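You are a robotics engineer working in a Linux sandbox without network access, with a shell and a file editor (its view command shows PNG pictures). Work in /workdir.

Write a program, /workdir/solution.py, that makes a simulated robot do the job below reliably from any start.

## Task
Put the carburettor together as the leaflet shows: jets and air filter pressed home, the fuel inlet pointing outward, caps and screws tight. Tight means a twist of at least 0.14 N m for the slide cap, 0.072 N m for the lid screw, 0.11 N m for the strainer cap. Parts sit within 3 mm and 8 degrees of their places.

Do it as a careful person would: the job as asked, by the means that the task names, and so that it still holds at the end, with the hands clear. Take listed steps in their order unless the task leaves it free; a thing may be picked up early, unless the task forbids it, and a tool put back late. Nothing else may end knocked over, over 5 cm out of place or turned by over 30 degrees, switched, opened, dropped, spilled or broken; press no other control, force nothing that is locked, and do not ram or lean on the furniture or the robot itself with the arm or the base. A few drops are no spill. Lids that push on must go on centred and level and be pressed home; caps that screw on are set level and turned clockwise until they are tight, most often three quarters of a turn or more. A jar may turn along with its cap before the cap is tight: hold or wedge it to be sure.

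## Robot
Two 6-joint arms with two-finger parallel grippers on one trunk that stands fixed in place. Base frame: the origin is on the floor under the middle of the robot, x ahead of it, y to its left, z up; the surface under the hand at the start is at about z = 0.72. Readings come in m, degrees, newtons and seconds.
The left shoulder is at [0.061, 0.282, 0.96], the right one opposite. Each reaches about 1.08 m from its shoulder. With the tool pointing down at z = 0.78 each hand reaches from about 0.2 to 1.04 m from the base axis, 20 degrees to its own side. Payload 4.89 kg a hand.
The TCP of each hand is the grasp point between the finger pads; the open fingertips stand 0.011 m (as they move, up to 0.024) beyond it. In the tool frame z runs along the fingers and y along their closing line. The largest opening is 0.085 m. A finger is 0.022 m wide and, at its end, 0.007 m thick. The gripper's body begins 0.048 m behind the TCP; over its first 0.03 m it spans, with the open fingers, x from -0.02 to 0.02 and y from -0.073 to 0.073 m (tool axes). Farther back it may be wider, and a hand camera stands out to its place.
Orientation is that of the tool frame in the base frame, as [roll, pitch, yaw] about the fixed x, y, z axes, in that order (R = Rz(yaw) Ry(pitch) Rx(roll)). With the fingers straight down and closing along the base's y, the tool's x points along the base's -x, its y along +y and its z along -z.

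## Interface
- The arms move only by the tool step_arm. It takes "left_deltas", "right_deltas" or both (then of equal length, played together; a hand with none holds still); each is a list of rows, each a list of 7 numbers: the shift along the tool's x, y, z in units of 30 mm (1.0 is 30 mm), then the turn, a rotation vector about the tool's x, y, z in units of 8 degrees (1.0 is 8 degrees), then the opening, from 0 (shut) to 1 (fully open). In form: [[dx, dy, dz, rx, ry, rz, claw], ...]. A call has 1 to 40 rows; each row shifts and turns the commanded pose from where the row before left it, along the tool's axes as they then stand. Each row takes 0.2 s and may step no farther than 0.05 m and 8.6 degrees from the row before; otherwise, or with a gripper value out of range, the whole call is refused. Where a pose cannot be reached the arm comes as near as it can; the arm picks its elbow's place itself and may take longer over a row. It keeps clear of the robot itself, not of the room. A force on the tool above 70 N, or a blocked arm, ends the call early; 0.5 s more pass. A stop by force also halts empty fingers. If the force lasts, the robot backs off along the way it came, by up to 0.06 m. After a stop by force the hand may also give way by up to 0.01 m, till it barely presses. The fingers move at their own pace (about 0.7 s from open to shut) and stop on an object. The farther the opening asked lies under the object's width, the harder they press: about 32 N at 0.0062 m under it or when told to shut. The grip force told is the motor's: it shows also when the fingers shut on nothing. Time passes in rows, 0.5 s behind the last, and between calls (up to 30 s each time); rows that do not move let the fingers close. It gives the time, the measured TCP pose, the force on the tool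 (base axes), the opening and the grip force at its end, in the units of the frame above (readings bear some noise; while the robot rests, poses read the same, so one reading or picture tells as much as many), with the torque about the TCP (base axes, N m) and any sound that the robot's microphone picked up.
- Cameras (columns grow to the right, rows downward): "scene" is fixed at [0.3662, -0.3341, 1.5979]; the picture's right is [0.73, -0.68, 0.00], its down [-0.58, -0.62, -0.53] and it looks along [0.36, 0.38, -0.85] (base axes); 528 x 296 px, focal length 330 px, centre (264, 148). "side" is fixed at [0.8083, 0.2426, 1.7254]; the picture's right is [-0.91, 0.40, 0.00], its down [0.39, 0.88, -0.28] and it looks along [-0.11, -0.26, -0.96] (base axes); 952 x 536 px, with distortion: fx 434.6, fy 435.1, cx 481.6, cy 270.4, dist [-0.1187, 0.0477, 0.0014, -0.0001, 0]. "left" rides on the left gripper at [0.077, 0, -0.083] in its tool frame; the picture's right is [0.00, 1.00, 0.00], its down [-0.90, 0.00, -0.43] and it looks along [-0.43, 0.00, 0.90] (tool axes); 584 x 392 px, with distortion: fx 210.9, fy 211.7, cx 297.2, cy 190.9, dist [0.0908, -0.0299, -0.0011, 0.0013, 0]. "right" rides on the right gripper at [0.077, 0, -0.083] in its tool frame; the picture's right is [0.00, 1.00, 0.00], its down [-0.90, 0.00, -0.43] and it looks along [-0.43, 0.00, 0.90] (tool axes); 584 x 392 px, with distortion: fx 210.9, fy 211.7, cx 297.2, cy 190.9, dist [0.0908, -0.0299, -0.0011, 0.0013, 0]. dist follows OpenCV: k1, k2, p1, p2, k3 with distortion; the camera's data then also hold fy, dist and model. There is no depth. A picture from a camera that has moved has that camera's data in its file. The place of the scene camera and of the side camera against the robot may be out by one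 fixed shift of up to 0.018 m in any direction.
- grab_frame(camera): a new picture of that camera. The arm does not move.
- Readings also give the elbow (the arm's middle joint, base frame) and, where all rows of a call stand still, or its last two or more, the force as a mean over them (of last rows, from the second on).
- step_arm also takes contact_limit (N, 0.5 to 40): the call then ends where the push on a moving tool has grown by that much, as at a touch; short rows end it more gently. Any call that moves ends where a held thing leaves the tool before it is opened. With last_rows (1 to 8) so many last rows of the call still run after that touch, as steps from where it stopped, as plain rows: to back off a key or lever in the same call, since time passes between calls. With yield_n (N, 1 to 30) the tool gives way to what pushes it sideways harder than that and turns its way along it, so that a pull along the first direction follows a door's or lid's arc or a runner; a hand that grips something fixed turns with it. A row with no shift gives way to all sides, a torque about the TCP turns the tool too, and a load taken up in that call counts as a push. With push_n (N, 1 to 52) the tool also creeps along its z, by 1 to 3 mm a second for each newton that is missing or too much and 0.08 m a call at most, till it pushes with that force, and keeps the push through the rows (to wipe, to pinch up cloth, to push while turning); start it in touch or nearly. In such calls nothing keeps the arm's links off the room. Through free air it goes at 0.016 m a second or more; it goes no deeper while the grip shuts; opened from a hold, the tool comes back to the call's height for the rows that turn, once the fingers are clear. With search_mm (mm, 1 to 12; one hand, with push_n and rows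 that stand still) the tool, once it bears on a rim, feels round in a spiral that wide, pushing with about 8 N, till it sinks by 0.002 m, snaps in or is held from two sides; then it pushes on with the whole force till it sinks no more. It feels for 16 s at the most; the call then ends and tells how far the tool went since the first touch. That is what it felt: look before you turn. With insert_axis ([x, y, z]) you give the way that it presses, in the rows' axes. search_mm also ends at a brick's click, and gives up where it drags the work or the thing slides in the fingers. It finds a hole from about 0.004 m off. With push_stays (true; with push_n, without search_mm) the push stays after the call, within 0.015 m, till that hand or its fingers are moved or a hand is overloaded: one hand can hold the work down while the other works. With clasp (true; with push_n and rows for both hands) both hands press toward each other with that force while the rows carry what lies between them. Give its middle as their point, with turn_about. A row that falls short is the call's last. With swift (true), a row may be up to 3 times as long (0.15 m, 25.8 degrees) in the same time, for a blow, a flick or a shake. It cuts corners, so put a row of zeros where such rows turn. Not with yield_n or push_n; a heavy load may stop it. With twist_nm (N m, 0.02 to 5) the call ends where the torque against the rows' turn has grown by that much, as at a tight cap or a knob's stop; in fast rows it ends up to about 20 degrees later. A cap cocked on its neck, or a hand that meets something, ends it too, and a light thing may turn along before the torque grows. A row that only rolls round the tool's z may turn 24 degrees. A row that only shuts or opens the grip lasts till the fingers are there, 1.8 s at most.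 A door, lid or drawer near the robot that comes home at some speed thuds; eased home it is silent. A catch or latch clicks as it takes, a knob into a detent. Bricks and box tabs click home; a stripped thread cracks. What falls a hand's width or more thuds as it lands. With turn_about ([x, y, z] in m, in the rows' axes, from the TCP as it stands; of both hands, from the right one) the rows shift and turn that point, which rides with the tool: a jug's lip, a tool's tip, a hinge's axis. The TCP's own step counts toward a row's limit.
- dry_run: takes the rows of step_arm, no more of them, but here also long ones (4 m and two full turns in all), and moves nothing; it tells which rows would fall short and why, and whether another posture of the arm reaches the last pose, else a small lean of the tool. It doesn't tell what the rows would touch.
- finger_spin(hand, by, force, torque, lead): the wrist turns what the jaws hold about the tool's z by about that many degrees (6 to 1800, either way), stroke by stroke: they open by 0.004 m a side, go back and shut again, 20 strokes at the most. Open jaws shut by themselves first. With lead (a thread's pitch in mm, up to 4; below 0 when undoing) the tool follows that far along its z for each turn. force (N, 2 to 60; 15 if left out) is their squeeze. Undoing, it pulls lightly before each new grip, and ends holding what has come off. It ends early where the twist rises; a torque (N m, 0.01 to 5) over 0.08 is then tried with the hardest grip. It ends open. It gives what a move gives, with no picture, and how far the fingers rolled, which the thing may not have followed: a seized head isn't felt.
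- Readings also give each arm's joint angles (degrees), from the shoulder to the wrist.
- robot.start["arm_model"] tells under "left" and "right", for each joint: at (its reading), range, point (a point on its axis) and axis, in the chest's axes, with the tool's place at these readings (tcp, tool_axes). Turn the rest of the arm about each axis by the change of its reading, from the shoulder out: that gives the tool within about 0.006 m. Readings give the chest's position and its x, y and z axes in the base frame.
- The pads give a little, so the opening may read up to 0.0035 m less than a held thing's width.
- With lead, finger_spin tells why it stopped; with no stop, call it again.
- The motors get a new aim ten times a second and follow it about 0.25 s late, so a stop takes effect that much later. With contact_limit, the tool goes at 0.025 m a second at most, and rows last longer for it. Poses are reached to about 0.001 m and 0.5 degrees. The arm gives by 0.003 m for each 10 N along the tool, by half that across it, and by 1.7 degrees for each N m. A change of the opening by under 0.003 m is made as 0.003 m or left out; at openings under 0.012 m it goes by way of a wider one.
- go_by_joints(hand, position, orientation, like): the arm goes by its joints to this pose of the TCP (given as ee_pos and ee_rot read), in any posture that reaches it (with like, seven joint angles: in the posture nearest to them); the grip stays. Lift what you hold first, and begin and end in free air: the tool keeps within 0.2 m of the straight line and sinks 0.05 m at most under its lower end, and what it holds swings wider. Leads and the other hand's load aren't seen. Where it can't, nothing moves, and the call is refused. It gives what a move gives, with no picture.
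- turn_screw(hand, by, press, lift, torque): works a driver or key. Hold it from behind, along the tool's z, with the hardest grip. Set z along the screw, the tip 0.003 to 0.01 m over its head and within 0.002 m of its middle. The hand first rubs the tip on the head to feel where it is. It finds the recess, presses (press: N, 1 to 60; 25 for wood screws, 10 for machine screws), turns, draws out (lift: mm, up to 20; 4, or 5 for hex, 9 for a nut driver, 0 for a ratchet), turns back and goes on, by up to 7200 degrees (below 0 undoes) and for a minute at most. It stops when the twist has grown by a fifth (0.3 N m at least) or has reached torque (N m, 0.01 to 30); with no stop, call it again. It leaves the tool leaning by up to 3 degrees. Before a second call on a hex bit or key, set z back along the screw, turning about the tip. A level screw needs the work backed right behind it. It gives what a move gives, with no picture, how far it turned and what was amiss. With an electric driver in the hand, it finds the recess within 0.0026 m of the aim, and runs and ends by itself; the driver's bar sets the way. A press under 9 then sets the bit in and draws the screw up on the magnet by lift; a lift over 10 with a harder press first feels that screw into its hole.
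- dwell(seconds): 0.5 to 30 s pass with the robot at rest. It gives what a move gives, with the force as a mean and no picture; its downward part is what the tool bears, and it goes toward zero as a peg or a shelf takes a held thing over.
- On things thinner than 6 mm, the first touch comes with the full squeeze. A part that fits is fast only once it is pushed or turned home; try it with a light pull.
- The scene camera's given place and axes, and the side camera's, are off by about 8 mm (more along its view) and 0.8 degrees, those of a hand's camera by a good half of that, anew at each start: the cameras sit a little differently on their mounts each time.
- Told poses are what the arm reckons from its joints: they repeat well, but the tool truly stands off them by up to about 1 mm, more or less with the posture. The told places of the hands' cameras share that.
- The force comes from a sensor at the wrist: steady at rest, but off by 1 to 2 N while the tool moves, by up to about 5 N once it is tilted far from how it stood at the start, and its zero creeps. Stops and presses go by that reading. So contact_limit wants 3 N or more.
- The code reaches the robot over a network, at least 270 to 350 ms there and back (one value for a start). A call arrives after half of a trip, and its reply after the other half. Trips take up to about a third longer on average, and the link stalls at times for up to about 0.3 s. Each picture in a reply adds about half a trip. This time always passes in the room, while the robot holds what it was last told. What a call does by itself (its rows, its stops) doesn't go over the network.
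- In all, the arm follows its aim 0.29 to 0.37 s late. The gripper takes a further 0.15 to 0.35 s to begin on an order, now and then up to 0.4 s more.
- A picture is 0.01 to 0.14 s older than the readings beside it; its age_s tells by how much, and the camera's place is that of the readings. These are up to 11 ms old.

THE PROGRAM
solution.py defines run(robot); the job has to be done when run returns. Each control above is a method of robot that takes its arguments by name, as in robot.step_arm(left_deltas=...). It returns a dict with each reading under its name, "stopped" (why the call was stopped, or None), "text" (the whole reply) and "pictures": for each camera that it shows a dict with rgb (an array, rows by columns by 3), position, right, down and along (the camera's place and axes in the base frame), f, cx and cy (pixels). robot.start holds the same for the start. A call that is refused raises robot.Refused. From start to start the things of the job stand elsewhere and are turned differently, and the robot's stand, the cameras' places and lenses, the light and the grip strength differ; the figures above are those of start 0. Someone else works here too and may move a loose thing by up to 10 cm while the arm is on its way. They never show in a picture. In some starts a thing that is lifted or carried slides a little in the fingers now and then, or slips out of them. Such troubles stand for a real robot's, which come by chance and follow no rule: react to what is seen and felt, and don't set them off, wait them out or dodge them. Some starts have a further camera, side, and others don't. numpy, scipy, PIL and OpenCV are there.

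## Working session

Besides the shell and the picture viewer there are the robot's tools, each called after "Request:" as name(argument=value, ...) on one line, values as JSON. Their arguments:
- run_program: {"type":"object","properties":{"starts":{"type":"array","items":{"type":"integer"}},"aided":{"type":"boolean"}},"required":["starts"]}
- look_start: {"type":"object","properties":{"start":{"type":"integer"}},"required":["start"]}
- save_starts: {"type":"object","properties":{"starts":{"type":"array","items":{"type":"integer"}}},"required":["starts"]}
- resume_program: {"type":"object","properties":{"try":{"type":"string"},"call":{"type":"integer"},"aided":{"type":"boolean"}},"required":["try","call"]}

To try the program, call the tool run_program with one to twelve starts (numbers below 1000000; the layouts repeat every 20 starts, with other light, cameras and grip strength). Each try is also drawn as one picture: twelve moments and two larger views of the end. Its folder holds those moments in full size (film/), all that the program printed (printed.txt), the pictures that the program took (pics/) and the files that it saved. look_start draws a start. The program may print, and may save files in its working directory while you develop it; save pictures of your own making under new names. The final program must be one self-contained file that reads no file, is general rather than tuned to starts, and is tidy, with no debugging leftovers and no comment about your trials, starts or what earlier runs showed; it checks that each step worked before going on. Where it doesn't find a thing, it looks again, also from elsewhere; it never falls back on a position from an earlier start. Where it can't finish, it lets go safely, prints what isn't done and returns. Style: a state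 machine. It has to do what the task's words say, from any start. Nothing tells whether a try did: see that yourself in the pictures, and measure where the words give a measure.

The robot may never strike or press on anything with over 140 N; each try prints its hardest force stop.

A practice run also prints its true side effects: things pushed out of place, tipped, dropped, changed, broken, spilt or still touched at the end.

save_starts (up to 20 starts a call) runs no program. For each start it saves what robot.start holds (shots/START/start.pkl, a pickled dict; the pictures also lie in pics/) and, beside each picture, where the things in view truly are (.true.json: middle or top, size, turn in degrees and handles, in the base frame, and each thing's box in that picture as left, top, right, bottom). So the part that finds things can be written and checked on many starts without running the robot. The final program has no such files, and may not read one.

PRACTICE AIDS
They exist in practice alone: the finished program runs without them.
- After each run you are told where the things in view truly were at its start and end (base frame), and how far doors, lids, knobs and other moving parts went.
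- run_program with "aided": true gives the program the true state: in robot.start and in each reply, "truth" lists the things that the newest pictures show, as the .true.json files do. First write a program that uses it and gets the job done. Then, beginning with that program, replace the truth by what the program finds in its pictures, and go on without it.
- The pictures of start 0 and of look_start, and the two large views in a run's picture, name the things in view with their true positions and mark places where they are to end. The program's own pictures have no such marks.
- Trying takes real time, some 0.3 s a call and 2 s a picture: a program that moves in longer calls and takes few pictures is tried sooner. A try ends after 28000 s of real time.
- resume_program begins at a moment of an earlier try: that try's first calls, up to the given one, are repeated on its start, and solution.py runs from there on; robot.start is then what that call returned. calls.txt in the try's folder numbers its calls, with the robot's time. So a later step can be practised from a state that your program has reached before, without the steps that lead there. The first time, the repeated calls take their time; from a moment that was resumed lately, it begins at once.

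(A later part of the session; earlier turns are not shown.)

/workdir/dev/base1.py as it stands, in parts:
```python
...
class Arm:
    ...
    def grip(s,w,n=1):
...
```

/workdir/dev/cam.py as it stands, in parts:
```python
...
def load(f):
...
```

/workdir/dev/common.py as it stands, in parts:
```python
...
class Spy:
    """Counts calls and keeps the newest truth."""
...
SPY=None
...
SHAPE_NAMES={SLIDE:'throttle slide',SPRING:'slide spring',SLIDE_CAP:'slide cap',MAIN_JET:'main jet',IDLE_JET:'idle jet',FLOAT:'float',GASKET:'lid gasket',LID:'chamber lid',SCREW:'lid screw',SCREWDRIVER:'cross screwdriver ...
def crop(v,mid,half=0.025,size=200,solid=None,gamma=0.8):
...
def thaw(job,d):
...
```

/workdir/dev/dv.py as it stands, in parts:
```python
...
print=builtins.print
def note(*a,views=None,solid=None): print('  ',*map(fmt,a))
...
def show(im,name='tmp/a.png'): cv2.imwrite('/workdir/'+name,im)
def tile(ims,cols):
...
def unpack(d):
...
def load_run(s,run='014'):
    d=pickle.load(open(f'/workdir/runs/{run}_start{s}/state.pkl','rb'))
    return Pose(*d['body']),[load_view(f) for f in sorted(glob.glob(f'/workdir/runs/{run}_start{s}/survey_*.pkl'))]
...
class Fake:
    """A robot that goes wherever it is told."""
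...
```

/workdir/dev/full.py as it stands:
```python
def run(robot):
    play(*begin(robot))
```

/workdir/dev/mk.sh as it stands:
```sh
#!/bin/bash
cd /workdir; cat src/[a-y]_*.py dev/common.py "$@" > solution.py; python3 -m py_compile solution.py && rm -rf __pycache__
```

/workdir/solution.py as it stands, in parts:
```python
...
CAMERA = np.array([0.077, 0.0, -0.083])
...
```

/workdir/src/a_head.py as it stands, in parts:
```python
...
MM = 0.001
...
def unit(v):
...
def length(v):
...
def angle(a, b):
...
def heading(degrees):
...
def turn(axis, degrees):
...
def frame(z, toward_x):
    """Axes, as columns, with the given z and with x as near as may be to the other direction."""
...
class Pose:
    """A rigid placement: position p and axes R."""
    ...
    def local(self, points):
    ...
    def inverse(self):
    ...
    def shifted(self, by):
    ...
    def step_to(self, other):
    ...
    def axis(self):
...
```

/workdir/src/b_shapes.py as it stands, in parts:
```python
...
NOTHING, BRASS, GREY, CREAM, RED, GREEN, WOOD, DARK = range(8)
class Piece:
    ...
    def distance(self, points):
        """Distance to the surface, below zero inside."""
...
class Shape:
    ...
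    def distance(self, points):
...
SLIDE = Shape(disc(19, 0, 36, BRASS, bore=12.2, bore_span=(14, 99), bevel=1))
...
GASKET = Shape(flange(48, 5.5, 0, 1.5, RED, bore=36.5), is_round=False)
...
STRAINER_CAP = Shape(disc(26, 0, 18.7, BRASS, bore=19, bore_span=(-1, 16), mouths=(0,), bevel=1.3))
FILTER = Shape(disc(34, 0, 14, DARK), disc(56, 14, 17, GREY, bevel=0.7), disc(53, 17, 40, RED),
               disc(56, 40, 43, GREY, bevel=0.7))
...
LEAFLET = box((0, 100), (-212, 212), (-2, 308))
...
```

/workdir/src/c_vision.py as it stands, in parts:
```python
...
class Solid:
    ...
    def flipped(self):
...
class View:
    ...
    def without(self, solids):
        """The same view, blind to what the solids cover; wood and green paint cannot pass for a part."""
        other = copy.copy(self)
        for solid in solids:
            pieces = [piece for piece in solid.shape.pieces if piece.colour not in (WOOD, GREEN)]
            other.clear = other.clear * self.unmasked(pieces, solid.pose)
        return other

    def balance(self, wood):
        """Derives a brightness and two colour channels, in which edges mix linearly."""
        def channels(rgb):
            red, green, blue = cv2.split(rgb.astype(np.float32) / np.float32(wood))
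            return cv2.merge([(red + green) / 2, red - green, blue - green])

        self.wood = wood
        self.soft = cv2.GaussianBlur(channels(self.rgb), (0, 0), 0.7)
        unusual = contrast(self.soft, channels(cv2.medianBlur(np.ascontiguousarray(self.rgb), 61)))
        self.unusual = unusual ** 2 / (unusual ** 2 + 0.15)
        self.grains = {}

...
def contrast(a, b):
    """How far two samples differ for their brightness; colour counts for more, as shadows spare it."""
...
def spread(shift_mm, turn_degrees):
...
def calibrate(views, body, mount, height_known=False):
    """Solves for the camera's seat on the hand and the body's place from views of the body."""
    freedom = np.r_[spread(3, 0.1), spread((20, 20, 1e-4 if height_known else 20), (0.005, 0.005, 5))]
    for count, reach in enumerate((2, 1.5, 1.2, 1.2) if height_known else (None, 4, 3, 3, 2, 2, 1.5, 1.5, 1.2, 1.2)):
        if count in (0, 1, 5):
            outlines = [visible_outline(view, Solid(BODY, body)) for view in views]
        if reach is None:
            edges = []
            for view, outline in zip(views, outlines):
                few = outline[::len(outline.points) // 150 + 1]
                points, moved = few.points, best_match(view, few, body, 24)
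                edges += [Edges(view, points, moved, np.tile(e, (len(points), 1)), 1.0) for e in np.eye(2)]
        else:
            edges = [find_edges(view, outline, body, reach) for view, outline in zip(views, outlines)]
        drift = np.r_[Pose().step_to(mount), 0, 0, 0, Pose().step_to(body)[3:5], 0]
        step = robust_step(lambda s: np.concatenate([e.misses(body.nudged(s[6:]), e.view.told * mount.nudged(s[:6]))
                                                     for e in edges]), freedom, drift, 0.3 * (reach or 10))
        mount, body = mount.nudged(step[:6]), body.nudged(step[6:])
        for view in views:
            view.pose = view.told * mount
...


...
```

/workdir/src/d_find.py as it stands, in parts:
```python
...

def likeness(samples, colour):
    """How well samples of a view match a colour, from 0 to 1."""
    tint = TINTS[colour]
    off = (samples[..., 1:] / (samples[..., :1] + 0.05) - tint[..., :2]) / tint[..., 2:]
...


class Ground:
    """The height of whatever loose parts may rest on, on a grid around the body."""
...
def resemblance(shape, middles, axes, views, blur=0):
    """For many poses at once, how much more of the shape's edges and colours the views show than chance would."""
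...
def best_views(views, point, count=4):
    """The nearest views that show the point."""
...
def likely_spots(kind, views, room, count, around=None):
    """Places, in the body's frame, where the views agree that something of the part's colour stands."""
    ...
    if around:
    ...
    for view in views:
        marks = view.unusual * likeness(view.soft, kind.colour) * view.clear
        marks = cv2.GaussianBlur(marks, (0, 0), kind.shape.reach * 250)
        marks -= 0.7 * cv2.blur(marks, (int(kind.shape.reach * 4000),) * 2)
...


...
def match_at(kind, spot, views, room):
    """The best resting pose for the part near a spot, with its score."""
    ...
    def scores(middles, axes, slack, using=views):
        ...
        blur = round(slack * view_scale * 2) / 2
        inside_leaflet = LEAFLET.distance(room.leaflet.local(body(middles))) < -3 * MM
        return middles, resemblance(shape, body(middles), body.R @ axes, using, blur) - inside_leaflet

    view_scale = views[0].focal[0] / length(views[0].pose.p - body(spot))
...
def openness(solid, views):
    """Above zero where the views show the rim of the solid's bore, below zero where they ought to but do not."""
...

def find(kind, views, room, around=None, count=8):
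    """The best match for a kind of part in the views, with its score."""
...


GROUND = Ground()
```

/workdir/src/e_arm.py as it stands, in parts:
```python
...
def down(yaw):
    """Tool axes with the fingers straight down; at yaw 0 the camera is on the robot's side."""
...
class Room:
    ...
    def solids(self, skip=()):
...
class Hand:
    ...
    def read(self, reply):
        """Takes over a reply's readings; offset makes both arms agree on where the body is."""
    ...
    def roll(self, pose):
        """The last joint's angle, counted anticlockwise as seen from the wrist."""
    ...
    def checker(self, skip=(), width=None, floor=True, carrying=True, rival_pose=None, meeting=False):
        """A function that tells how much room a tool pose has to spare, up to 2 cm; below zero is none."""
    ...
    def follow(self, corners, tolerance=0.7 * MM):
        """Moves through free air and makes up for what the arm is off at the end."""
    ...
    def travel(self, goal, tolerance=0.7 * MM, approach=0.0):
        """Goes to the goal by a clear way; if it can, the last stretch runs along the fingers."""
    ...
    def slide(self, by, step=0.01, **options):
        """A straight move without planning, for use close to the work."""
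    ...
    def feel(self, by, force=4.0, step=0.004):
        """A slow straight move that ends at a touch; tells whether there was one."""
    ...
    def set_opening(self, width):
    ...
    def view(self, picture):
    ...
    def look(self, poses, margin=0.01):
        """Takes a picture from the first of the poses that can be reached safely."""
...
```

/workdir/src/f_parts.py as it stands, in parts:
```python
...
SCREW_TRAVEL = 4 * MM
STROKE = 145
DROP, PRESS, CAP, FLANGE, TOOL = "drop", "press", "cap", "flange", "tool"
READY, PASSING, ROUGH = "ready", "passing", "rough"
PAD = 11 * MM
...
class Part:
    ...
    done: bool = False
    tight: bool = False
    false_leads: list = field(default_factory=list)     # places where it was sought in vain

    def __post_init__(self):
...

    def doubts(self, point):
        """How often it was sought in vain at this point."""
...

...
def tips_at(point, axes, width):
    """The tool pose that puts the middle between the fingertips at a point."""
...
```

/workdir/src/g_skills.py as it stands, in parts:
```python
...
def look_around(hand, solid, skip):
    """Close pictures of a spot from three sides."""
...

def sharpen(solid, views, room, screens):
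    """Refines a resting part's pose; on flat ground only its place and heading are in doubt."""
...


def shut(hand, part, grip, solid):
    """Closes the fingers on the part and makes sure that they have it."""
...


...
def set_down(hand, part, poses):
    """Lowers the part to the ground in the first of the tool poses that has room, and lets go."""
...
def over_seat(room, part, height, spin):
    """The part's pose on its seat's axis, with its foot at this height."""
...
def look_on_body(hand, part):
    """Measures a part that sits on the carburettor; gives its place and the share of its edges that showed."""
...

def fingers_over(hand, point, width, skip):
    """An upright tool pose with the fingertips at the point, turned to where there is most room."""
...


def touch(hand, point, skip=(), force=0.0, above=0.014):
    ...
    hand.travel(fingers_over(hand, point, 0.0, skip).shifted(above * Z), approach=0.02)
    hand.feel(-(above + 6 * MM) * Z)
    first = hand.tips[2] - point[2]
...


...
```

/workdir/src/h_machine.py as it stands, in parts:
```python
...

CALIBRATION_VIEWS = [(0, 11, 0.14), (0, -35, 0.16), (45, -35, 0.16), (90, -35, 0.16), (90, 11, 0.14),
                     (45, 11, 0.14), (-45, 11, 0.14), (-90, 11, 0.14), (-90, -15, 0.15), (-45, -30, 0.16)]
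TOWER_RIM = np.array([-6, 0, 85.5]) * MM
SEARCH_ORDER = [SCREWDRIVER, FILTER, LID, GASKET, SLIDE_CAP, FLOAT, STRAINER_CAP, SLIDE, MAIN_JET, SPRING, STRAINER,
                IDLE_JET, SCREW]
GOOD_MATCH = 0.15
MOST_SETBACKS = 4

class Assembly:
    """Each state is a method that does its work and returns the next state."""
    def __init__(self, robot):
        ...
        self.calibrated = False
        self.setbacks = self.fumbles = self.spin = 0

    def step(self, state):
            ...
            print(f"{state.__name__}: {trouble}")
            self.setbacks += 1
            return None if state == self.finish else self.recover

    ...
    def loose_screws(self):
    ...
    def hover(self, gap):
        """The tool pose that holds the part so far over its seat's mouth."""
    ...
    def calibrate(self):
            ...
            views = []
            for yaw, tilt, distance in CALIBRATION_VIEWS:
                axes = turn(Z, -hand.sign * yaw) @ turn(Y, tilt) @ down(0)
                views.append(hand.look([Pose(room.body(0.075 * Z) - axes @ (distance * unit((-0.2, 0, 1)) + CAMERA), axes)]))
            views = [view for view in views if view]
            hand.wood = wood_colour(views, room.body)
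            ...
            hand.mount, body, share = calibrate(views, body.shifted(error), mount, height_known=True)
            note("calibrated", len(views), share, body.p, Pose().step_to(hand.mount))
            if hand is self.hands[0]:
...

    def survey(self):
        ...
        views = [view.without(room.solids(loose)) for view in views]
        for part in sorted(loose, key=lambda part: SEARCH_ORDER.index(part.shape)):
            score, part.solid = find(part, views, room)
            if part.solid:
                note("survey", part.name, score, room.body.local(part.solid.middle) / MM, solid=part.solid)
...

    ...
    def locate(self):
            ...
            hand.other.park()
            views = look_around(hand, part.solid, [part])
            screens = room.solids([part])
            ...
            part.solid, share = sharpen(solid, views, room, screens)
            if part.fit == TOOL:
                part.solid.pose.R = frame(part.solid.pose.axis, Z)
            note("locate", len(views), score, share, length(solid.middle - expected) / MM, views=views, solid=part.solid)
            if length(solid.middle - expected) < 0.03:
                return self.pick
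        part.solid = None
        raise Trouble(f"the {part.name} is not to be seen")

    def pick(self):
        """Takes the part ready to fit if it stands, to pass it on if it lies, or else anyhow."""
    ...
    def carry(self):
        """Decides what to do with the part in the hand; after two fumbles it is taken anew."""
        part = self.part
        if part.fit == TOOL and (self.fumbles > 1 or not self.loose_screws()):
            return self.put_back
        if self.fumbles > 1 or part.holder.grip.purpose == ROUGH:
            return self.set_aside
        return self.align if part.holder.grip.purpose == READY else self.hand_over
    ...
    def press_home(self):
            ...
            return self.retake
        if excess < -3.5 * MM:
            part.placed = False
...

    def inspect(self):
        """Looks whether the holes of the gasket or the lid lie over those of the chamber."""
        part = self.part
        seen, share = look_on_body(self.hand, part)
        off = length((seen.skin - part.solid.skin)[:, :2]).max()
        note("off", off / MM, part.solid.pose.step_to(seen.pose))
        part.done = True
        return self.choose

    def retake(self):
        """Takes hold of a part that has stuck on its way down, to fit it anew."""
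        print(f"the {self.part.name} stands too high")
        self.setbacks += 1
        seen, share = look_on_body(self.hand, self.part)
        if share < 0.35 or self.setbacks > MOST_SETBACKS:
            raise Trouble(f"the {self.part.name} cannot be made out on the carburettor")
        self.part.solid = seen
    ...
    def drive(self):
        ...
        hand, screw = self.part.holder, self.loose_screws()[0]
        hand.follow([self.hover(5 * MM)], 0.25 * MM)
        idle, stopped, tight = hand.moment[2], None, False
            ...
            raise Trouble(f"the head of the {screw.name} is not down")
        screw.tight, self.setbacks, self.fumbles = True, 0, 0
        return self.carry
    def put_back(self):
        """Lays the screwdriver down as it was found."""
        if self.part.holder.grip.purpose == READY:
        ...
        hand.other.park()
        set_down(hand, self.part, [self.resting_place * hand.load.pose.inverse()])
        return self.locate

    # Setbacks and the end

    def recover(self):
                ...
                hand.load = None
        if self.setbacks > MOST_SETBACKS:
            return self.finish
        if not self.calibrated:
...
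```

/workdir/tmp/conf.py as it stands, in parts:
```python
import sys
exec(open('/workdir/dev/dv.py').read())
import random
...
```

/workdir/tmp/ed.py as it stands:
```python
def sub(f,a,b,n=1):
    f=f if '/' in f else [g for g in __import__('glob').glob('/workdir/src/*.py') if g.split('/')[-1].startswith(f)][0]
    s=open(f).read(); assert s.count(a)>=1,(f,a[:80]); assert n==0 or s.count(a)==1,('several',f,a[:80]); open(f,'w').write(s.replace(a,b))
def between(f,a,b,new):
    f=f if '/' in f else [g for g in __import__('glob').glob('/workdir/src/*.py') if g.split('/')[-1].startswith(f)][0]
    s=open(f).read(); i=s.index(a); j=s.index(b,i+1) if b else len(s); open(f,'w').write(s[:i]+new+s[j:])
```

```bash
cd /workdir && python3 - <<'E'
exec(open('/workdir/tmp/ed.py').read())
s=open('src/g_skills.py').read(); i=s.index('def sharpen('); j=s.index('def shut('); sharpen=s[i:j]; open('src/g_skills.py','w').write(s[:i]+s[j:])
between('d','def find(kind','GROUND = Ground()',sharpen+'''def find(kind, views, room, screens, around=None, count=8):
    """The best match for a kind of part in the views, and how good it is; a true one seldom scores under 0.8."""
    def verified(score, solid):
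        near = best_views(views, solid.middle)
        if kind.shape in (SLIDE, STRAINER_CAP):
            solid = max(solid, solid.flipped(), key=lambda way: openness(way, near))
        if kind.two_ended and solid.pose.axis[2] < 0:
            solid = solid.flipped()
        solid, share = sharpen(solid, near, room, screens) if near else (solid, 0.0)
        return score + share, solid

    def merit(match):
        return match[0] * 0.75 ** kind.doubts(match[1].middle)

    found = [match_at(kind, spot, views, room) for spot in likely_spots(kind, views, room, count, around)]
    found = sorted((match for match in found if match[1]), key=merit, reverse=True)[:3]
    return max((verified(*match) for match in found if merit(match) >= 0.4 * merit(found[0])),
               key=merit, default=(0.0, None))


''')
sub('h','''            score, part.solid = find(part, views, room)
''','''            part.solid = None
        for part in sorted(loose, key=lambda part: SEARCH_ORDER.index(part.shape)):
            score, part.solid = find(part, views, room, room.solids())
''')
sub('h','''        for part in sorted(loose, key=lambda part: SEARCH_ORDER.index(part.shape)):
            part.solid = None
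''','''        for part in loose:
            part.solid = None
''')
between('h','            views = look_around(hand, part.solid, [part])','            if part.fit == TOOL:\n                part.solid.pose.R','''            screens, good = room.solids([part]), GOOD_MATCH - 0.02 * self.setbacks
            views = [view.without(screens) for view in look_around(hand, part.solid, [part])]
            score, solid = find(part, views, room, screens, (expected, 0.015 + part.shape.reach / 2), 2)
            if score < good or part.doubts(expected):
                part.false_leads += [expected] * int(score < good)
                score, solid = find(part, views, room, screens, (expected, 0.14))
            if score < good - 0.1:
                note("locate failed", score, views=views, solid=solid)
                break
            part.solid = solid
''')
sub('h','''            note("locate", len(views), score, share, length''','''            note("locate", len(views), score, length''')
sub('h','''            if length(solid.middle - expected) < 0.03:
                return self.pick''','''            if score > good and length(solid.middle - expected) < 0.03:
                return self.pick''')
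sub('h','GOOD_MATCH = 0.15\nMOST_SETBACKS = 4','GOOD_MATCH = 0.76\nMOST_SETBACKS = 10')
E
sed -n '/def survey/,/def pick/p' src/h_machine.py
cat > tmp/surv.py <<'E'
import sys
exec(open('/workdir/dev/dv.py').read())
fs=sorted(glob.glob('/workdir/runs/'+(sys.argv[2] if len(sys.argv)>2 else '03[78]*')+'/n0*_survey.pkl'))
fs=[f for f in fs if 'views' in pickle.load(open(f,'rb')) and 'shape' not in pickle.load(open(f,'rb'))]
for f in fs[int(sys.argv[1])::2]:
    n=pickle.load(open(f,'rb')); d=n['job']; r=Fake(d); SPY=Spy(r); job=Assembly(r); thaw(job,d); room=job.room
    views=[unpack(v) for v in n['views']]; t0=time.time()
    loose=[p for p in room.parts if not p.done]
    views=[v.without(room.solids(loose)) for v in views]
    for p in loose: p.solid=None
    out=[]
    for part in sorted(loose,key=lambda part:SEARCH_ORDER.index(part.shape)):
        score,part.solid=find(part,views,room,room.solids())
        if not part.solid: out.append(f'{part.name}:NONE'); continue
        views=[v.without([part.solid]) for v in views]
        T=n['truth'].get(SHAPE_NAMES[part.shape])
        if not T: out.append(f'{part.name}:{score:.2f}?'); continue
        t=min(T,key=lambda t:length(t['centre']-part.solid.middle)); e=length(t['centre']-part.solid.middle)*1e3
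        tilt=angle(part.solid.pose.axis,Z)
        bad=e>5 or (abs(tilt-t['tilt'])>12 and part.fit!=TOOL)
        out.append(f"{part.name.split()[-1]}:{score:.2f}"+(f" BAD({e:.0f}mm at {(room.body.local(part.solid.middle)*1e3).round()} true {(room.body.local(t['centre'])*1e3).round()} tilt {tilt:.0f}/{t['tilt']})" if bad else ''))
    print(f[14:-11],f'{time.time()-t0:.0f}s',' '.join(out),flush=True)
E
export OMP_NUM_THREADS=1; time (python3 tmp/surv.py 0 > tmp/c0.out 2>&1 & python3 tmp/surv.py 1 > tmp/c1.out 2>&1; wait); cat tmp/c0.out tmp/c1.out | sort | sed 's/  */ /g'
```

```text
    def survey(self):
        """Looks over the whole board and finds every part that is still loose, the large ones first."""
        room, views = self.room, []
        for hand in reversed(self.hands):
            hand.other.park()
            hand.set_opening(FULL_OPENING)
            for k, y in enumerate(np.arange(0.03, 0.5, 0.065)):
                ways = [turn(Z, -hand.sign * yaw) @ turn(Y, tilt) @ down(0)
                        for yaw, tilt in ((90, 8), (90, 0), (60, 0), (90, -10), (45, -15))]
                x = 0.07 if (k + self.setbacks) % 2 else -0.09
                views.append(hand.look(Pose(room.body((x, hand.sign * (y - back), 0.2)) - axes @ CAMERA, axes)
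                                       for back in (0, 0.03, 0.06, 0.1) for axes in ways))
        views = [view for view in views if view]
        room.leaflet = find_leaflet(views, room.body * Pose((0.16, 0.047, -BOARD_THICKNESS), turn(Y, LEAFLET_LEAN)))
        dump("survey", views)
        loose = [part for part in room.parts if not part.done]
        views = [view.without(room.solids(loose)) for view in views]
        for part in loose:
            part.solid = None
        for part in sorted(loose, key=lambda part: SEARCH_ORDER.index(part.shape)):
            score, part.solid = find(part, views, room, room.solids())
            if part.solid:
                note("survey", part.name, score, room.body.local(part.solid.middle) / MM, solid=part.solid)
                views = [view.without([part.solid]) for view in views]
        return self.choose

    # Fetching a part

    def choose(self):
        """Turns to the next part of the leaflet."""
        part = next((part for part in self.room.parts if not part.done), None)
        if part is not self.part:
            self.part, self.setbacks = part, 0
        return self.locate if part else self.finish

    def locate(self):
        """Looks closely where the part was last seen, and follows it if it lies elsewhere now."""
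        room, part = self.room, self.part
        for _ in range(3 if part.solid else 0):
            hand, expected = self.by_nearness(part.solid.middle)[0], part.solid.middle
            hand.other.park()
            screens, good = room.solids([part]), GOOD_MATCH - 0.02 * self.setbacks
            views = [view.without(screens) for view in look_around(hand, part.solid, [part])]
            score, solid = find(part, views, room, screens, (expected, 0.015 + part.shape.reach / 2), 2)
            if score < good or part.doubts(expected):
                part.false_leads += [expected] * int(score < good)
                score, solid = find(part, views, room, screens, (expected, 0.14))
            if score < good - 0.1:
                note("locate failed", score, views=views, solid=solid)
                break
            part.solid = solid
            if part.fit == TOOL:
                part.solid.pose.R = frame(part.solid.pose.axis, Z)
            note("locate", len(views), score, length(solid.middle - expected) / MM, views=views, solid=part.solid)
            if score > good and length(solid.middle - expected) < 0.03:
                return self.pick
        part.solid = None
        raise Trouble(f"the {part.name} is not to be seen")

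    def pick(self):
037_start20/n0093 46s screwdriver:0.82 filter:0.83 lid:1.14 gasket:1.56 cap:1.01 float:0.85 cap:1.06 slide:0.88 jet:0.98 spring:0.89 strainer:0.99 jet:0.92 screw:0.93 screw:0.78
037_start21/n0095 40s screwdriver:0.75 filter:1.06 lid:1.15 gasket:1.72 cap:1.09 float:0.87 cap:1.25 slide:1.14 jet:0.92 spring:1.01 strainer:0.97 jet:1.01 screw:0.92 screw:0.87
037_start22/n0089 36s screwdriver:0.93 filter:0.87 BAD(299mm at [148. -64. 16.] true [ 15. -332. 21.] tilt 70/0) lid:1.30 gasket:1.78 cap:1.33 float:0.90 cap:1.16 slide:1.26 jet:1.08 spring:0.69 BAD(190mm at [151. 203. -6.] true [94. 23. 16.] tilt 90/0) strainer:1.18 jet:0.95 screw:1.02 screw:0.97
037_start23/n0089 37s screwdriver:0.89 filter:0.97 lid:1.18 gasket:1.83 cap:1.20 float:1.07 cap:1.27 slide:1.24 jet:0.89 spring:0.94 strainer:1.07 jet:0.90 screw:1.09 screw:0.86
038_start24/n0093 34s screwdriver:0.93 filter:0.95 lid:1.02 gasket:1.70 cap:1.09 float:0.93 cap:1.21 slide:1.22 jet:1.04 spring:1.09 strainer:1.08 jet:1.03 screw:0.84 screw:0.75
038_start25/n0084 32s screwdriver:0.81 filter:0.82 lid:1.24 gasket:1.89 cap:1.11 float:0.96 cap:1.24 slide:0.99 jet:0.90 spring:1.09 strainer:0.89 BAD(5mm at [120. 295. 11.] true [116. 297. 10.] tilt 29/0) jet:0.91 screw:1.08 screw:0.90
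038_start26/n0098 32s screwdriver:0.87 filter:0.95 lid:1.26 gasket:1.81 cap:1.30 float:0.98 cap:1.31 slide:1.33 jet:1.02 spring:1.03 strainer:1.09 jet:0.92 screw:0.94 screw:0.86
038_start27/n0095 38s screwdriver:0.95 filter:0.98 lid:1.20 gasket:1.75 cap:1.12 float:0.95 cap:1.13 slide:1.30 jet:0.94 spring:1.03 strainer:1.05 jet:1.16 screw:0.96 screw:0.93
038_start28/n0096 35s screwdriver:0.93 filter:0.88 lid:1.00 gasket:1.79 cap:1.11 float:1.00 cap:1.21 slide:1.29 jet:0.89 spring:1.08 strainer:0.91 jet:0.89 screw:0.91 screw:0.85
038_start28/n0474 20s screwdriver:0.90 filter:0.88 lid:0.82 BAD(275mm at [157. 158. 20.] true [ 29. 401. 13.] tilt 69/22) cap:1.28 strainer:0.90 screw:0.86 screw:0.83
038_start28/n0516 18s screwdriver:0.92 filter:0.94 lid:1.04 cap:1.21 strainer:0.98 screw:0.92 screw:0.86
038_start28/n0562 19s screwdriver:0.87 filter:0.91 lid:0.74 BAD(277mm at [157. 156. 19.] true [ 29. 401. 13.] tilt 70/22) cap:1.32 strainer:0.92 screw:0.86 screw:0.77
038_start28/n0611 18s screwdriver:0.87 filter:0.87 lid:1.03 cap:1.23 strainer:0.95 screw:0.95 screw:0.86
038_start29/n0092 38s screwdriver:0.89 filter:0.84 lid:0.99 gasket:1.72 cap:1.26 float:1.10 cap:1.05 slide:1.27 jet:0.96 spring:0.89 strainer:0.87 jet:0.94 screw:0.91 screw:0.87 BAD(6mm at [ 67. 385. 8.] true [ 67. 386. 2.] tilt 135/80)
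real	3m49.172s
user	7m26.308s
sys	0m2.974s
```

```bash
cd /workdir && python3 - <<'E'
exec(open('/workdir/tmp/ed.py').read())
sub('d','''        inside_leaflet = LEAFLET.distance(room.leaflet.local(body(middles))) < -3 * MM
        return middles, resemblance(shape, body(middles), body.R @ axes, using, blur) - inside_leaflet
''','''        skin = body(middles[:, None] + (shape.feelers[:40] - shape.middle) @ np.swapaxes(axes, 1, 2))
        in_leaflet = np.maximum(-LEAFLET.distance(room.leaflet.local(skin)).min(1) - 3 * MM, 0)
        askew = np.abs(angle(axes[..., 2], Z)[:, None] - kind.tilts).min(1) > 10
        return middles, resemblance(shape, body(middles), body.R @ axes, using, blur) - in_leaflet / 0.03 - 0.025 * askew
''')
E
export OMP_NUM_THREADS=1; time (python3 tmp/surv.py 0 > tmp/c0.out 2>&1 & python3 tmp/surv.py 1 > tmp/c1.out 2>&1; wait); cat tmp/c0.out tmp/c1.out | sort | sed 's/  */ /g'
```

```text
037_start20/n0093 50s screwdriver:0.80 filter:0.83 lid:1.14 gasket:1.56 cap:1.01 float:0.86 cap:1.06 slide:0.89 jet:1.01 spring:0.88 strainer:0.99 jet:0.92 screw:0.93 screw:0.78
037_start21/n0095 45s screwdriver:0.76 filter:1.06 lid:1.15 gasket:1.72 cap:1.09 float:0.86 cap:1.24 slide:1.14 jet:0.92 spring:1.01 strainer:0.97 jet:1.01 screw:0.92 screw:0.87
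037_start22/n0089 39s screwdriver:0.92 filter:0.53 BAD(198mm at [ 140. -177. 22.] true [ 15. -332. 21.] tilt 112/0) lid:1.29 gasket:1.79 cap:1.33 float:0.90 cap:1.16 slide:1.26 jet:1.06 spring:0.64 BAD(190mm at [151. 203. -6.] true [94. 23. 16.] tilt 90/0) strainer:1.18 jet:0.90 screw:1.02 screw:0.97
037_start23/n0089 40s screwdriver:0.92 filter:0.97 lid:1.17 gasket:1.83 cap:1.20 float:1.06 cap:1.27 slide:1.25 jet:0.89 spring:0.94 strainer:1.07 jet:0.90 screw:1.08 screw:0.86
038_start24/n0093 38s screwdriver:0.93 filter:0.95 lid:0.99 gasket:1.69 cap:1.05 float:0.93 cap:1.22 slide:1.22 jet:1.04 spring:1.04 strainer:1.08 jet:1.03 screw:0.84 screw:0.75
038_start25/n0084 38s screwdriver:0.81 filter:0.82 lid:1.24 gasket:1.89 cap:1.11 float:0.96 cap:1.24 slide:0.98 jet:0.89 spring:1.12 strainer:0.87 BAD(5mm at [120. 294. 12.] true [116. 297. 10.] tilt 30/0) jet:0.92 screw:1.07 screw:0.87
038_start26/n0098 33s screwdriver:0.89 filter:0.95 lid:1.26 gasket:1.80 cap:1.30 float:0.98 cap:1.31 slide:1.33 jet:1.02 spring:1.03 strainer:1.09 jet:1.05 screw:0.94 screw:0.86
038_start27/n0095 39s screwdriver:0.95 filter:0.98 lid:1.20 gasket:1.75 cap:1.10 float:0.93 cap:1.16 slide:1.31 jet:0.95 spring:1.03 strainer:1.01 jet:1.16 screw:0.97 screw:0.92
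038_start28/n0096 37s screwdriver:0.90 filter:0.88 lid:0.98 gasket:1.80 cap:1.11 float:1.00 cap:1.20 slide:1.29 jet:0.89 spring:1.10 strainer:0.91 jet:0.89 screw:0.91 screw:0.85
038_start28/n0474 21s screwdriver:0.90 filter:0.89 lid:1.00 cap:1.25 strainer:0.88 screw:0.85 screw:0.81
038_start28/n0516 19s screwdriver:0.85 filter:0.94 lid:1.02 cap:1.21 strainer:0.98 screw:0.92 screw:0.86
038_start28/n0562 20s screwdriver:0.87 filter:0.91 lid:1.04 cap:1.33 strainer:0.93 screw:0.84 screw:0.78
038_start28/n0611 20s screwdriver:0.87 filter:0.87 lid:1.01 cap:1.22 strainer:0.95 screw:0.95 screw:0.86
038_start29/n0092 42s screwdriver:0.89 filter:0.86 lid:0.99 gasket:1.71 cap:1.29 float:1.11 cap:1.07 slide:1.25 jet:0.96 spring:0.88 strainer:0.88 jet:0.94 screw:0.89 screw:0.81 BAD(6mm at [ 67. 385. 8.] true [ 67. 386. 2.] tilt 134/80)
real	4m8.953s
user	7m59.445s
sys	0m2.889s
```

```bash
cd /workdir && cat > tmp/s22.py <<'E'
exec(open('/workdir/dev/dv.py').read())
f='/workdir/runs/037_start22/n0089_survey.pkl'
n=pickle.load(open(f,'rb')); d=n['job']; r=Fake(d); SPY=Spy(r); job=Assembly(r); thaw(job,d); room=job.room
views=[unpack(v) for v in n['views']]
loose=room.parts
views=[v.without(room.solids(loose)) for v in views]
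ims=[]
for name in ('air filter','spring'):
    part=[p for p in room.parts if p.name==name][0]
    t=n['truth'][SHAPE_NAMES[part.shape]][0]; c=np.array(t['centre'])
    sp=likely_spots(part,views,room,40); print(name,[(k,s.round(3)) for k,s in enumerate(sp) if length((room.body(s)-c)[:2])<0.04],len(sp))
    print(sp[:8].round(3).tolist())
    print(match_at(part,room.body.local(c),views,room)[0])
    ims+=[crop(v,c,0.05,300) for v in best_views(views,c)]
show(tile(ims,4))
E
python3 tmp/s22.py
```

```text
air filter [(9, array([ 0.   , -0.312,  0.04 ])), (18, array([ 0.036, -0.348,  0.04 ]))] 40
[[0.081, 0.345, 0.04], [0.147, 0.216, 0.028], [0.132, 0.15, 0.028], [0.141, 0.111, 0.028], [0.153, -0.126, 0.028], [0.147, -0.189, 0.028], [0.144, 0.03, 0.028], [0.147, -0.054, 0.028]]
0.4224282731511758
spring [(22, array([0.093, 0.024, 0.012]))] 40
[[0.078, 0.321, 0.012], [-0.051, 0.213, 0.012], [-0.036, -0.219, 0.012], [0.147, 0.213, 0.0], [-0.048, -0.198, 0.012], [0.105, 0.36, 0.012], [0.156, -0.105, 0.0], [0.003, 0.159, 0.012]]
0.2641439150068681
```

View /workdir/tmp/a.png

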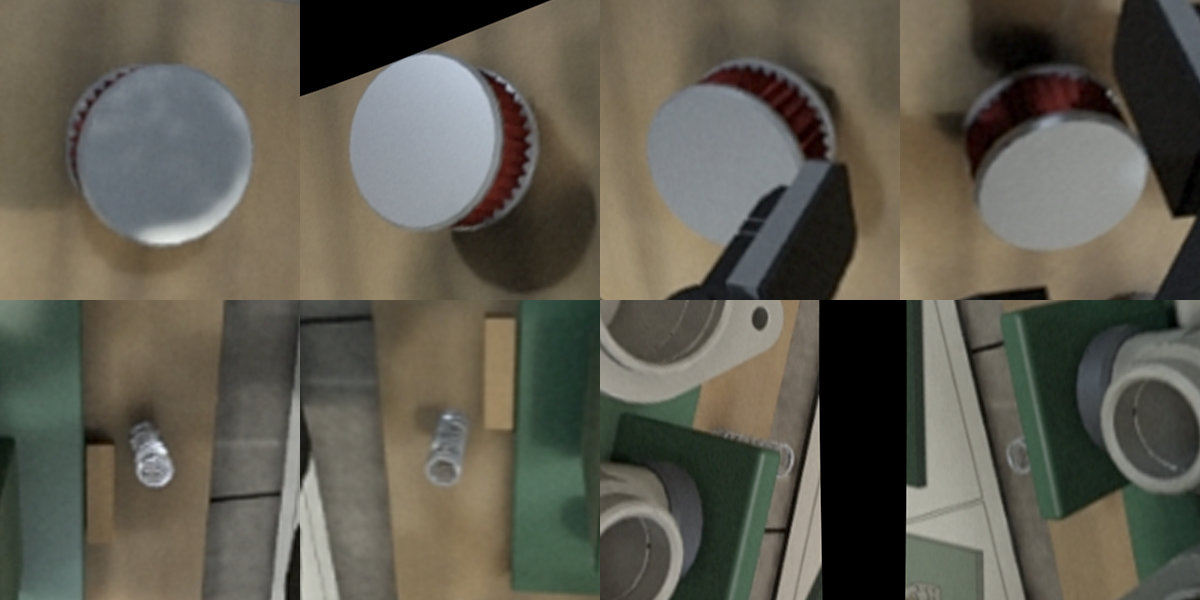

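```bash
cd /workdir && python3 - <<'E'
exec(open('/workdir/tmp/ed.py').read())
sub('c','''        """The same view, blind to what the solids cover; wood and green paint cannot pass for a part."""''','''        """The same view, blind to what the solids cover, but for the low wooden and green pieces."""''')
sub('c','if piece.colour not in (WOOD, GREEN)]','if piece.colour not in (WOOD, GREEN) or piece.z1 > 0.03]')
sub('c','''        unusual = contrast(self.soft, channels(cv2.medianBlur(np.ascontiguousarray(self.rgb), 61)))
        self.unusual = unusual ** 2 / (unusual ** 2 + 0.15)
''','''        unusual = [contrast(self.soft, channels(cv2.medianBlur(np.ascontiguousarray(self.rgb), size))) for size in (61, 161)]
        self.unusual, self.large_and_unusual = (u ** 2 / (u ** 2 + 0.15) for u in unusual)
''')
sub('d','''        marks = view.unusual * likeness(view.soft, kind.colour) * view.clear
''','''        unusual = view.large_and_unusual if kind.shape is FILTER else view.unusual
        marks = unusual * likeness(view.soft, kind.colour) * view.clear
''')
between('d','    found = [match_at(kind, spot','GROUND = Ground()','''    spots, best = likely_spots(kind, views, room, count, around), (0.0, None)
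    for first in range(0, len(spots), 6):
        found = [match_at(kind, spot, views, room) for spot in spots[first:first + 6]]
        found = sorted((match for match in found if match[1] and match[0] > 0.08), key=merit, reverse=True)[:2]
        best = max([best] + [verified(*match) for match in found], key=merit)
        if merit(best) > SURE_MATCH:
            break
    return best


''')
sub('d','''        return match[0] * 0.75 ** kind.doubts(match[1].middle)''','''        return match[1] and match[0] * 0.8 ** kind.doubts(match[1].middle) or 0.0''')
sub('d','around=None, count=8):\n    """The best match for a kind of part in the views, and how good it is; a true one seldom scores under 0.8."""','around=None, count=30):\n    """The best match for a kind of part in the views, with its score."""')
sub('h','GOOD_MATCH = 0.76\n','')
sub('d','''

def likeness(''','''GOOD_MATCH, SURE_MATCH = 0.76, 0.84


def likeness(''')
E
sed -n 1,14p src/d_find.py; export OMP_NUM_THREADS=1; time (python3 tmp/surv.py 0 > tmp/c0.out 2>&1 & python3 tmp/surv.py 1 > tmp/c1.out 2>&1; wait); cat tmp/c0.out tmp/c1.out | sort | sed 's/  */ /g'
```

```text
# ---------------------------------------------------------------------------------- finding parts

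# The tint of each colour against the wood: red less green, blue less green, and their spreads.
TINTS = np.float32([(0, 0, 9, 9), (0.15, -0.52, 0.2, 0.21), (-0.14, 0.26, 0.1, 0.15), (-0.1, 0.05, 0.08, 0.14),
                    (0.65, 0, 0.3, 0.25), (-0.48, -0.25, 0.2, 0.2), (0.02, -0.03, 0.07, 0.09), (-0.1, 0.1, 0.2, 0.25)])
GOOD_MATCH, SURE_MATCH = 0.76, 0.84


def likeness(samples, colour):
    """How well samples of a view match a colour, from 0 to 1."""
    tint = TINTS[colour]
    off = (samples[..., 1:] / (samples[..., :1] + 0.05) - tint[..., :2]) / tint[..., 2:]
037_start20/n0093 55s screwdriver:0.80 filter:0.79 lid:1.15 gasket:1.56 cap:1.00 float:0.87 cap:1.06 slide:0.91 jet:0.97 spring:0.89 strainer:1.00 jet:0.90 screw:0.97 screw:0.76
037_start21/n0095 40s screwdriver:0.76 filter:1.06 lid:1.15 gasket:1.71 cap:1.08 float:0.93 cap:1.24 slide:1.13 jet:0.95 spring:1.01 strainer:0.97 jet:1.00 screw:0.93 screw:0.88
037_start22/n0089 34s screwdriver:0.92 filter:0.91 lid:1.29 gasket:1.78 cap:1.33 float:0.90 cap:1.16 slide:1.22 jet:1.08 spring:1.15 strainer:1.18 jet:0.91 screw:1.00 screw:0.95
037_start23/n0089 35s screwdriver:0.91 filter:0.97 lid:1.18 gasket:1.84 cap:1.19 float:1.07 cap:1.26 slide:1.25 jet:0.92 spring:1.11 strainer:1.07 jet:0.90 screw:1.06 screw:0.90
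038_start24/n0093 35s screwdriver:0.89 filter:0.97 lid:1.00 gasket:1.70 cap:1.06 float:0.95 cap:1.21 slide:1.23 jet:1.06 spring:1.09 strainer:1.09 jet:1.02 screw:0.86 screw:0.77
038_start25/n0084 29s screwdriver:0.80 filter:0.88 lid:1.23 gasket:1.89 cap:1.11 float:0.96 cap:1.24 slide:0.98 jet:0.89 spring:1.09 strainer:0.90 BAD(3mm at [120. 297. 10.] true [116. 297. 10.] tilt 21/0) jet:1.04 screw:1.07 screw:0.87
038_start26/n0098 22s screwdriver:0.88 filter:0.98 lid:1.26 gasket:1.81 cap:1.30 float:0.98 cap:1.29 slide:1.32 jet:1.02 spring:1.04 strainer:1.09 jet:1.04 screw:0.94 screw:0.88
038_start27/n0095 29s screwdriver:0.94 filter:0.94 lid:1.21 gasket:1.75 cap:1.11 float:0.93 cap:1.19 slide:1.28 jet:0.92 spring:1.05 strainer:1.03 jet:1.14 screw:0.97 screw:0.92
038_start28/n0096 27s screwdriver:0.91 filter:0.88 lid:1.00 gasket:1.81 cap:1.12 float:0.97 cap:1.21 slide:1.27 jet:0.88 spring:1.08 strainer:0.95 jet:0.89 screw:0.93 screw:0.85
038_start28/n0474 27s screwdriver:0.91 filter:0.95 lid:0.99 cap:1.27 strainer:0.88 screw:0.85 screw:0.83
038_start28/n0516 22s screwdriver:0.92 filter:0.93 lid:1.01 cap:1.22 strainer:1.00 screw:0.92 screw:0.88
038_start28/n0562 31s screwdriver:0.90 filter:0.94 lid:1.05 cap:1.30 strainer:0.91 screw:0.84 screw:0.75
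038_start28/n0611 27s screwdriver:0.91 filter:0.86 lid:1.01 cap:1.23 strainer:0.94 screw:0.95 screw:0.86
038_start29/n0092 36s screwdriver:0.90 filter:0.85 lid:0.99 gasket:1.71 cap:1.27 float:1.11 cap:1.05 slide:1.25 jet:0.94 spring:1.04 strainer:0.88 jet:1.09 screw:0.90 screw:0.83 BAD(6mm at [ 67. 385. 8.] true [ 67. 386. 2.] tilt 134/80)
real	3m54.624s
user	7m35.733s
sys	0m2.661s
```

```bash
cd /workdir && grep -h -E " seated | off " runs/038_*/log.txt | cut -c1-150; grep -h -B1 -A3 "insert gasket" runs/038_start2[5679]/log.txt | cut -c1-170;  grep -h -E " touch " runs/038_*/log.txt | awk '{print $3,$4}' | tr '\n' ';'
```

```text
   469: seated 3 0.84  | err [-0.1  0.3 -0.4] tilt 4/4
   469: off 1.62 [ 0.3 -0.2  2.2]mm [ 0.2  4.  -2.2]deg 
   510: seated 3 0.62  | err [0.6 0.4 0.9] tilt 0/0
   510: off 1.16 [-0.9 -0.2  0.7]mm [-0.2 -0.3  0.2]deg 
   433: seated 3 0.85  | err [-0.2 -0.4 -0.6] tilt 1/0
   433: off 2.11 [ 0.2  0.  -0. ]mm [-1.  -0.1 -3.2]deg 
   477: seated 3 0.72  | err [ 0.4 -0.3  1. ] tilt 1/0
   477: off 0.31 [-0.2 -0.1  0.9]mm [-0.6 -0.   0.2]deg 
   430: seated 3 0.77  | err [-0.  -0.1 -0.8] tilt 1/0
   430: off 1.69 [-0.4  0.1  0.1]mm [-0.9 -0.  -2.3]deg 
   480: seated 3 0.65  | err [-0.4  0.1 -0.1] tilt 1/0
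   480: off 1.31 [-0.9  0.   0.1]mm [-0.8  0.2 -1.1]deg 
   432: seated 3 0.86  | err [ 0.3 -1.1 -0.8] tilt 1/0
   432: off 1.61 [-0.   0.2  0.1]mm [-0.4 -0.4  2.1]deg 
   491: seated 3 0.85  | err [-0.3  0.7 -0.1] tilt 1/0
   491: off 0.79 [-0.3 -0.2  0. ]mm [-0.2 -0.6  0.8]deg 
   537: seated 3 0.62  | err [-0.3  0.   1.4] tilt 0/0
   537: off 0.32 [-0.2 -0.1  0.7]mm [-0.5 -0.1  0. ]deg 
   453: held 2 0.71 [0.6 0.8 0.2]mm [ 0.2  0.2 -0.1]deg  | err [ 0.1  0.5 -0. ] tilt 0/1
454 insert gasket  t=1295 real=699
   459: lowered True [ 0.7  53.84 78.87] [-0.2 -0.6  0.4] 
459 release gasket  t=1303 real=702
461 press_home gasket  t=1307 real=704
--
   413: held 2 0.61 [ 1.7  0.5 -0.3]mm [-0.3 -0.5 -0.5]deg  | err [ 0.8 -0.8 -0.6] tilt 0/0
414 insert gasket  t=1122 real=633
   419: lowered False [ 0.35 54.22 77.85] [0.3 0.1 1.3] 
419 release gasket  t=1130 real=637
421 press_home gasket  t=1133 real=638
--
   414: held 2 0.71 [ 0.1 -1.1  0.1]mm [-0.5 -0.2 -0.1]deg  | err [-1.   0.2 -0.6] tilt 1/2
415 insert gasket  t=1179 real=669
   420: lowered False [ 0.05 54.02 78.35] [-0.1 -0.6  2.8] 
420 release gasket  t=1187 real=673
422 press_home gasket  t=1191 real=674
--
   475: held 2 0.77 [-0.  -0.2 -0.4]mm [-0.8  1.8 -0.2]deg  | err [-1.   0.8  0.5] tilt 2/2
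476 insert gasket  t=1319 real=737
   481: lowered False [ 0.06 53.48 77.93] [ 1.6 -0.2 -1.2] 
481 release gasket  t=1327 real=742
483 press_home gasket  t=1331 real=743
-0.68 -0.68;-0.29 -0.29;0.10 0.10;-0.03 -0.03;0.04 0.04;-0.20 -0.20;-0.90 -0.90;-0.60 -0.60;1.40 0.30;1.10 0.20;-0.80 -0.80;0.00 0.00;-0.30 -0.30;0.10 0.10;-0.16 -0.16;0.10 0.10;-0.60 -0.60;-0.20 -0.20;1.50 0.30;1.70 0.50;-0.40 -0.40;0.10 0.10;-0.28 -0.28;-0.44 -0.44;0.10 0.10;-0.50 -0.50;-0.30 -0.30;1.30 0.40;1.40 0.20;-0.70 -0.70;0.10 0.10;-0.00 -0.00;-0.10 -0.10;-4.10 -4.10;-4.20 -4.20;-0.20 -0.20;-0.40 -0.40;1.20 -0.00;-0.38 -0.38;-0.37 -0.37;0.00 0.00;-0.50 -0.50;-0.40 -0.40;1.50 0.30;1.70 0.30;-0.50 -0.50;-0.48 -0.48;-0.27 -0.27;0.10 0.10;-0.70 -0.70;-0.30 -0.30;1.10 -0.00;1.40 0.30;-0.60 -0.60;-0.20 -0.20;-0.20 -0.20;0.10 0.10;-4.10 -4.10;-4.00 -4.00;-0.40 -0.40;-0.30 -0.30;1.30 -0.20;
```

```bash
cd /workdir && python3 - <<'E'
exec(open('/workdir/tmp/ed.py').read())
sub('d','match[0] * 0.8 ** kind.doubts','match[0] * 0.9 ** kind.doubts')
between('h','CALIBRATION_VIEWS =','TOWER_RIM','''# The hand's yaw and tilt, the camera's distance from the body, and how far off to the side the body shows.
CALIBRATION_VIEWS = [(0, 11, 0.14, 0), (0, -35, 0.16, 0), (45, -35, 0.16, 0), (90, -35, 0.16, 0), (90, 11, 0.16, 0.65),
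                     (45, 11, 0.16, -0.65), (0, 5, 0.16, 0.65), (-45, 11, 0.16, -0.65), (-90, 11, 0.14, 0),
                     (-90, -15, 0.15, 0), (-45, -30, 0.16, 0)]
''')
sub('h','''            for yaw, tilt, distance in CALIBRATION_VIEWS:
                axes = turn(Z, -hand.sign * yaw) @ turn(Y, tilt) @ down(0)
                views.append(hand.look([Pose(room.body(0.075 * Z) - axes @ (distance * unit((-0.2, 0, 1)) + CAMERA), axes)]))
''','''            for yaw, tilt, distance, aside in CALIBRATION_VIEWS:
                axes = turn(Z, -hand.sign * yaw) @ turn(Y, tilt) @ down(0)
                sight = distance * unit((-0.2, hand.sign * aside, 1)) + CAMERA
                views.append(hand.look([Pose(room.body(0.075 * Z) - axes @ sight, axes)]))
''')
sub('c','freedom = np.r_[spread(3, 0.1), spread((20','freedom = np.r_[spread(3, 0.2), spread((20')
sub('h','''            note("calibrated", len(views), share, body.p, Pose().step_to(hand.mount))''','''            note("calibrated", len(views), share, Pose().step_to(body), Pose().step_to(hand.mount))''')
sub('h','''        return self.locate if part else self.finish''','''        return self.finish if not part else self.press_home if part.placed else self.locate''')
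sub('h','''        """Decides what to do with the part in the hand; after two fumbles it is taken anew."""
        part = self.part
        if part.fit == TOOL and (self.fumbles > 1 or not self.loose_screws()):
            return self.put_back
        if self.fumbles > 1 or part.holder.grip.purpose == ROUGH:
''','''        """Decides what to do with the part in the hand; after a few fumbles it is taken anew."""
        part = self.part
        if part.fit == TOOL and (self.fumbles > 3 or not self.loose_screws()):
            return self.put_back
        if part.fit != TOOL and self.fumbles > 1 or part.holder.grip.purpose == ROUGH:
''')
sub('h','''        hand.follow([self.hover(5 * MM)], 0.25 * MM)''','''        hand.follow([self.hover(5 * MM).shifted(MM * (self.fumbles > 1) * heading(180 * self.fumbles))], 0.25 * MM)''')
sub('h','''        """Lays the screwdriver down as it was found."""''','''        """Lays the screwdriver down as it was found; a screw that it has not tightened is checked again."""''')
sub('h','''        set_down(hand, self.part, [self.resting_place * hand.load.pose.inverse()])
        return self.locate
''','''        set_down(hand, self.part, [self.resting_place * hand.load.pose.inverse()])
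        for screw in self.loose_screws():
            screw.done = False
        return self.choose
''')
sub('h','''        if part is not self.part:
            self.part, self.setbacks = part, 0
''','''        self.part = part
''')
sub('h','''        if excess < -3.5 * MM:''','''        if excess < -5.5 * MM:''')
sub('g','hand.feel(-(above + 6 * MM) * Z)','hand.feel(-(above + 7 * MM) * Z)')
between('h','    def inspect(','    def retake(','''    def inspect(self):
        """Looks whether the holes of the gasket or the lid lie over those of the chamber."""
        part = self.part
        for attempt in range(3 if part.shape is GASKET else 1):
            if attempt:
                square_up(self.hand, part)
            seen, share = look_on_body(self.hand, part)
            off = part.solid.pose.step_to(seen.pose)
            note("off", off)
            if share > 0.45 and length(off[:2]) < 1.8 * MM and off[2] < 3.5 * MM and abs(off[5]) < np.radians(3):
                part.done = True
                return self.choose
        part.placed = False
        return self.retake

''')
sub('h','''        print(f"the {self.part.name} stands too high")
        self.setbacks += 1
        seen, share = look_on_body(self.hand, self.part)
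        if share < 0.35 or self.setbacks > MOST_SETBACKS:''','''        print(f"the {self.part.name} does not sit right")
        self.part.setbacks += 1
        seen, share = look_on_body(self.hand, self.part)
        if share < 0.35 or self.part.setbacks > MOST_SETBACKS:''')
sub('g','def fingers_over(','''def square_up(hand, part):
    """Squeezes the gasket into line with the flange under it, across both pairs of flanks."""
    seat, width = over_seat(hand.room, part, part.seat[2], 0), part.top[1]
    spare = hand.checker([part], width + 9 * MM)
    for skew in (FLANK_ANGLE, -FLANK_ANGLE):
        pose = max((tips_at(seat(-2.5 * MM * Z), frame(-Z, seat.R @ heading(skew + flip)), width) for flip in (0, 180)),
                   key=lambda pose: min(spare(pose), 2 * MM) - abs(hand.roll(pose)) * 1e-6)
        hand.set_opening(width + 9 * MM)
        hand.travel(pose.shifted(0.015 * Z), approach=0.03)
        if not hand.feel(-0.015 * Z):
            hand.set_opening(width - 3 * MM)
            hand.set_opening(width + 9 * MM)
        hand.slide(0.04 * Z)


def fingers_over(''')
sub('f','STROKE = 145\n','STROKE = 145\nFLANK_ANGLE = 34.5\n')
sub('f','''    tight: bool = False
''','''    tight: bool = False
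    setbacks: int = 0
''')
s=open('src/h_machine.py').read()
s=s.replace('''            self.setbacks += 1
            return None if''','''            (self.part or self).setbacks += 1
            return None if''')
s=s.replace('(k + self.setbacks) % 2','(k + self.surveys) % 2').replace('''        views = [view for view in views if view]
        room.leaflet = find_leaflet''','''        views, self.surveys = [view for view in views if view], self.surveys + 1
        room.leaflet = find_leaflet''')
s=s.replace('GOOD_MATCH - 0.02 * self.setbacks','GOOD_MATCH - 0.02 * part.setbacks')
s=s.replace('self.setbacks = self.fumbles = self.spin = 0','self.setbacks = self.fumbles = self.surveys = self.spin = 0')
s=s.replace('screw.tight, self.setbacks, self.fumbles = True, 0, 0','screw.tight, self.part.setbacks, self.fumbles = True, 0, 0')
s=s.replace('        if self.setbacks > MOST_SETBACKS:\n            return self.finish','        if (part or self).setbacks > MOST_SETBACKS:\n            return self.finish')
s=s.replace('''        part = next((part for part in self.room.parts if not part.done), None)
        self.part = part
''','''        self.part = part = next((part for part in self.room.parts if not part.done), None)
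''')
open('src/h_machine.py','w').write(s)
E
grep -n "setbacks" src/*.py; dev/mk.sh dev/full.py
```

```text
src/f_parts.py:36:    setbacks: int = 0
src/h_machine.py:24:        self.setbacks = self.fumbles = self.surveys = self.spin = 0
src/h_machine.py:31:            (self.part or self).setbacks += 1
src/h_machine.py:120:            screens, good = room.solids([part]), GOOD_MATCH - 0.02 * part.setbacks
src/h_machine.py:295:        self.part.setbacks += 1
src/h_machine.py:297:        if share < 0.35 or self.part.setbacks > MOST_SETBACKS:
src/h_machine.py:322:        screw.tight, self.part.setbacks, self.fumbles = True, 0, 0
src/h_machine.py:348:        if (part or self).setbacks > MOST_SETBACKS:
```

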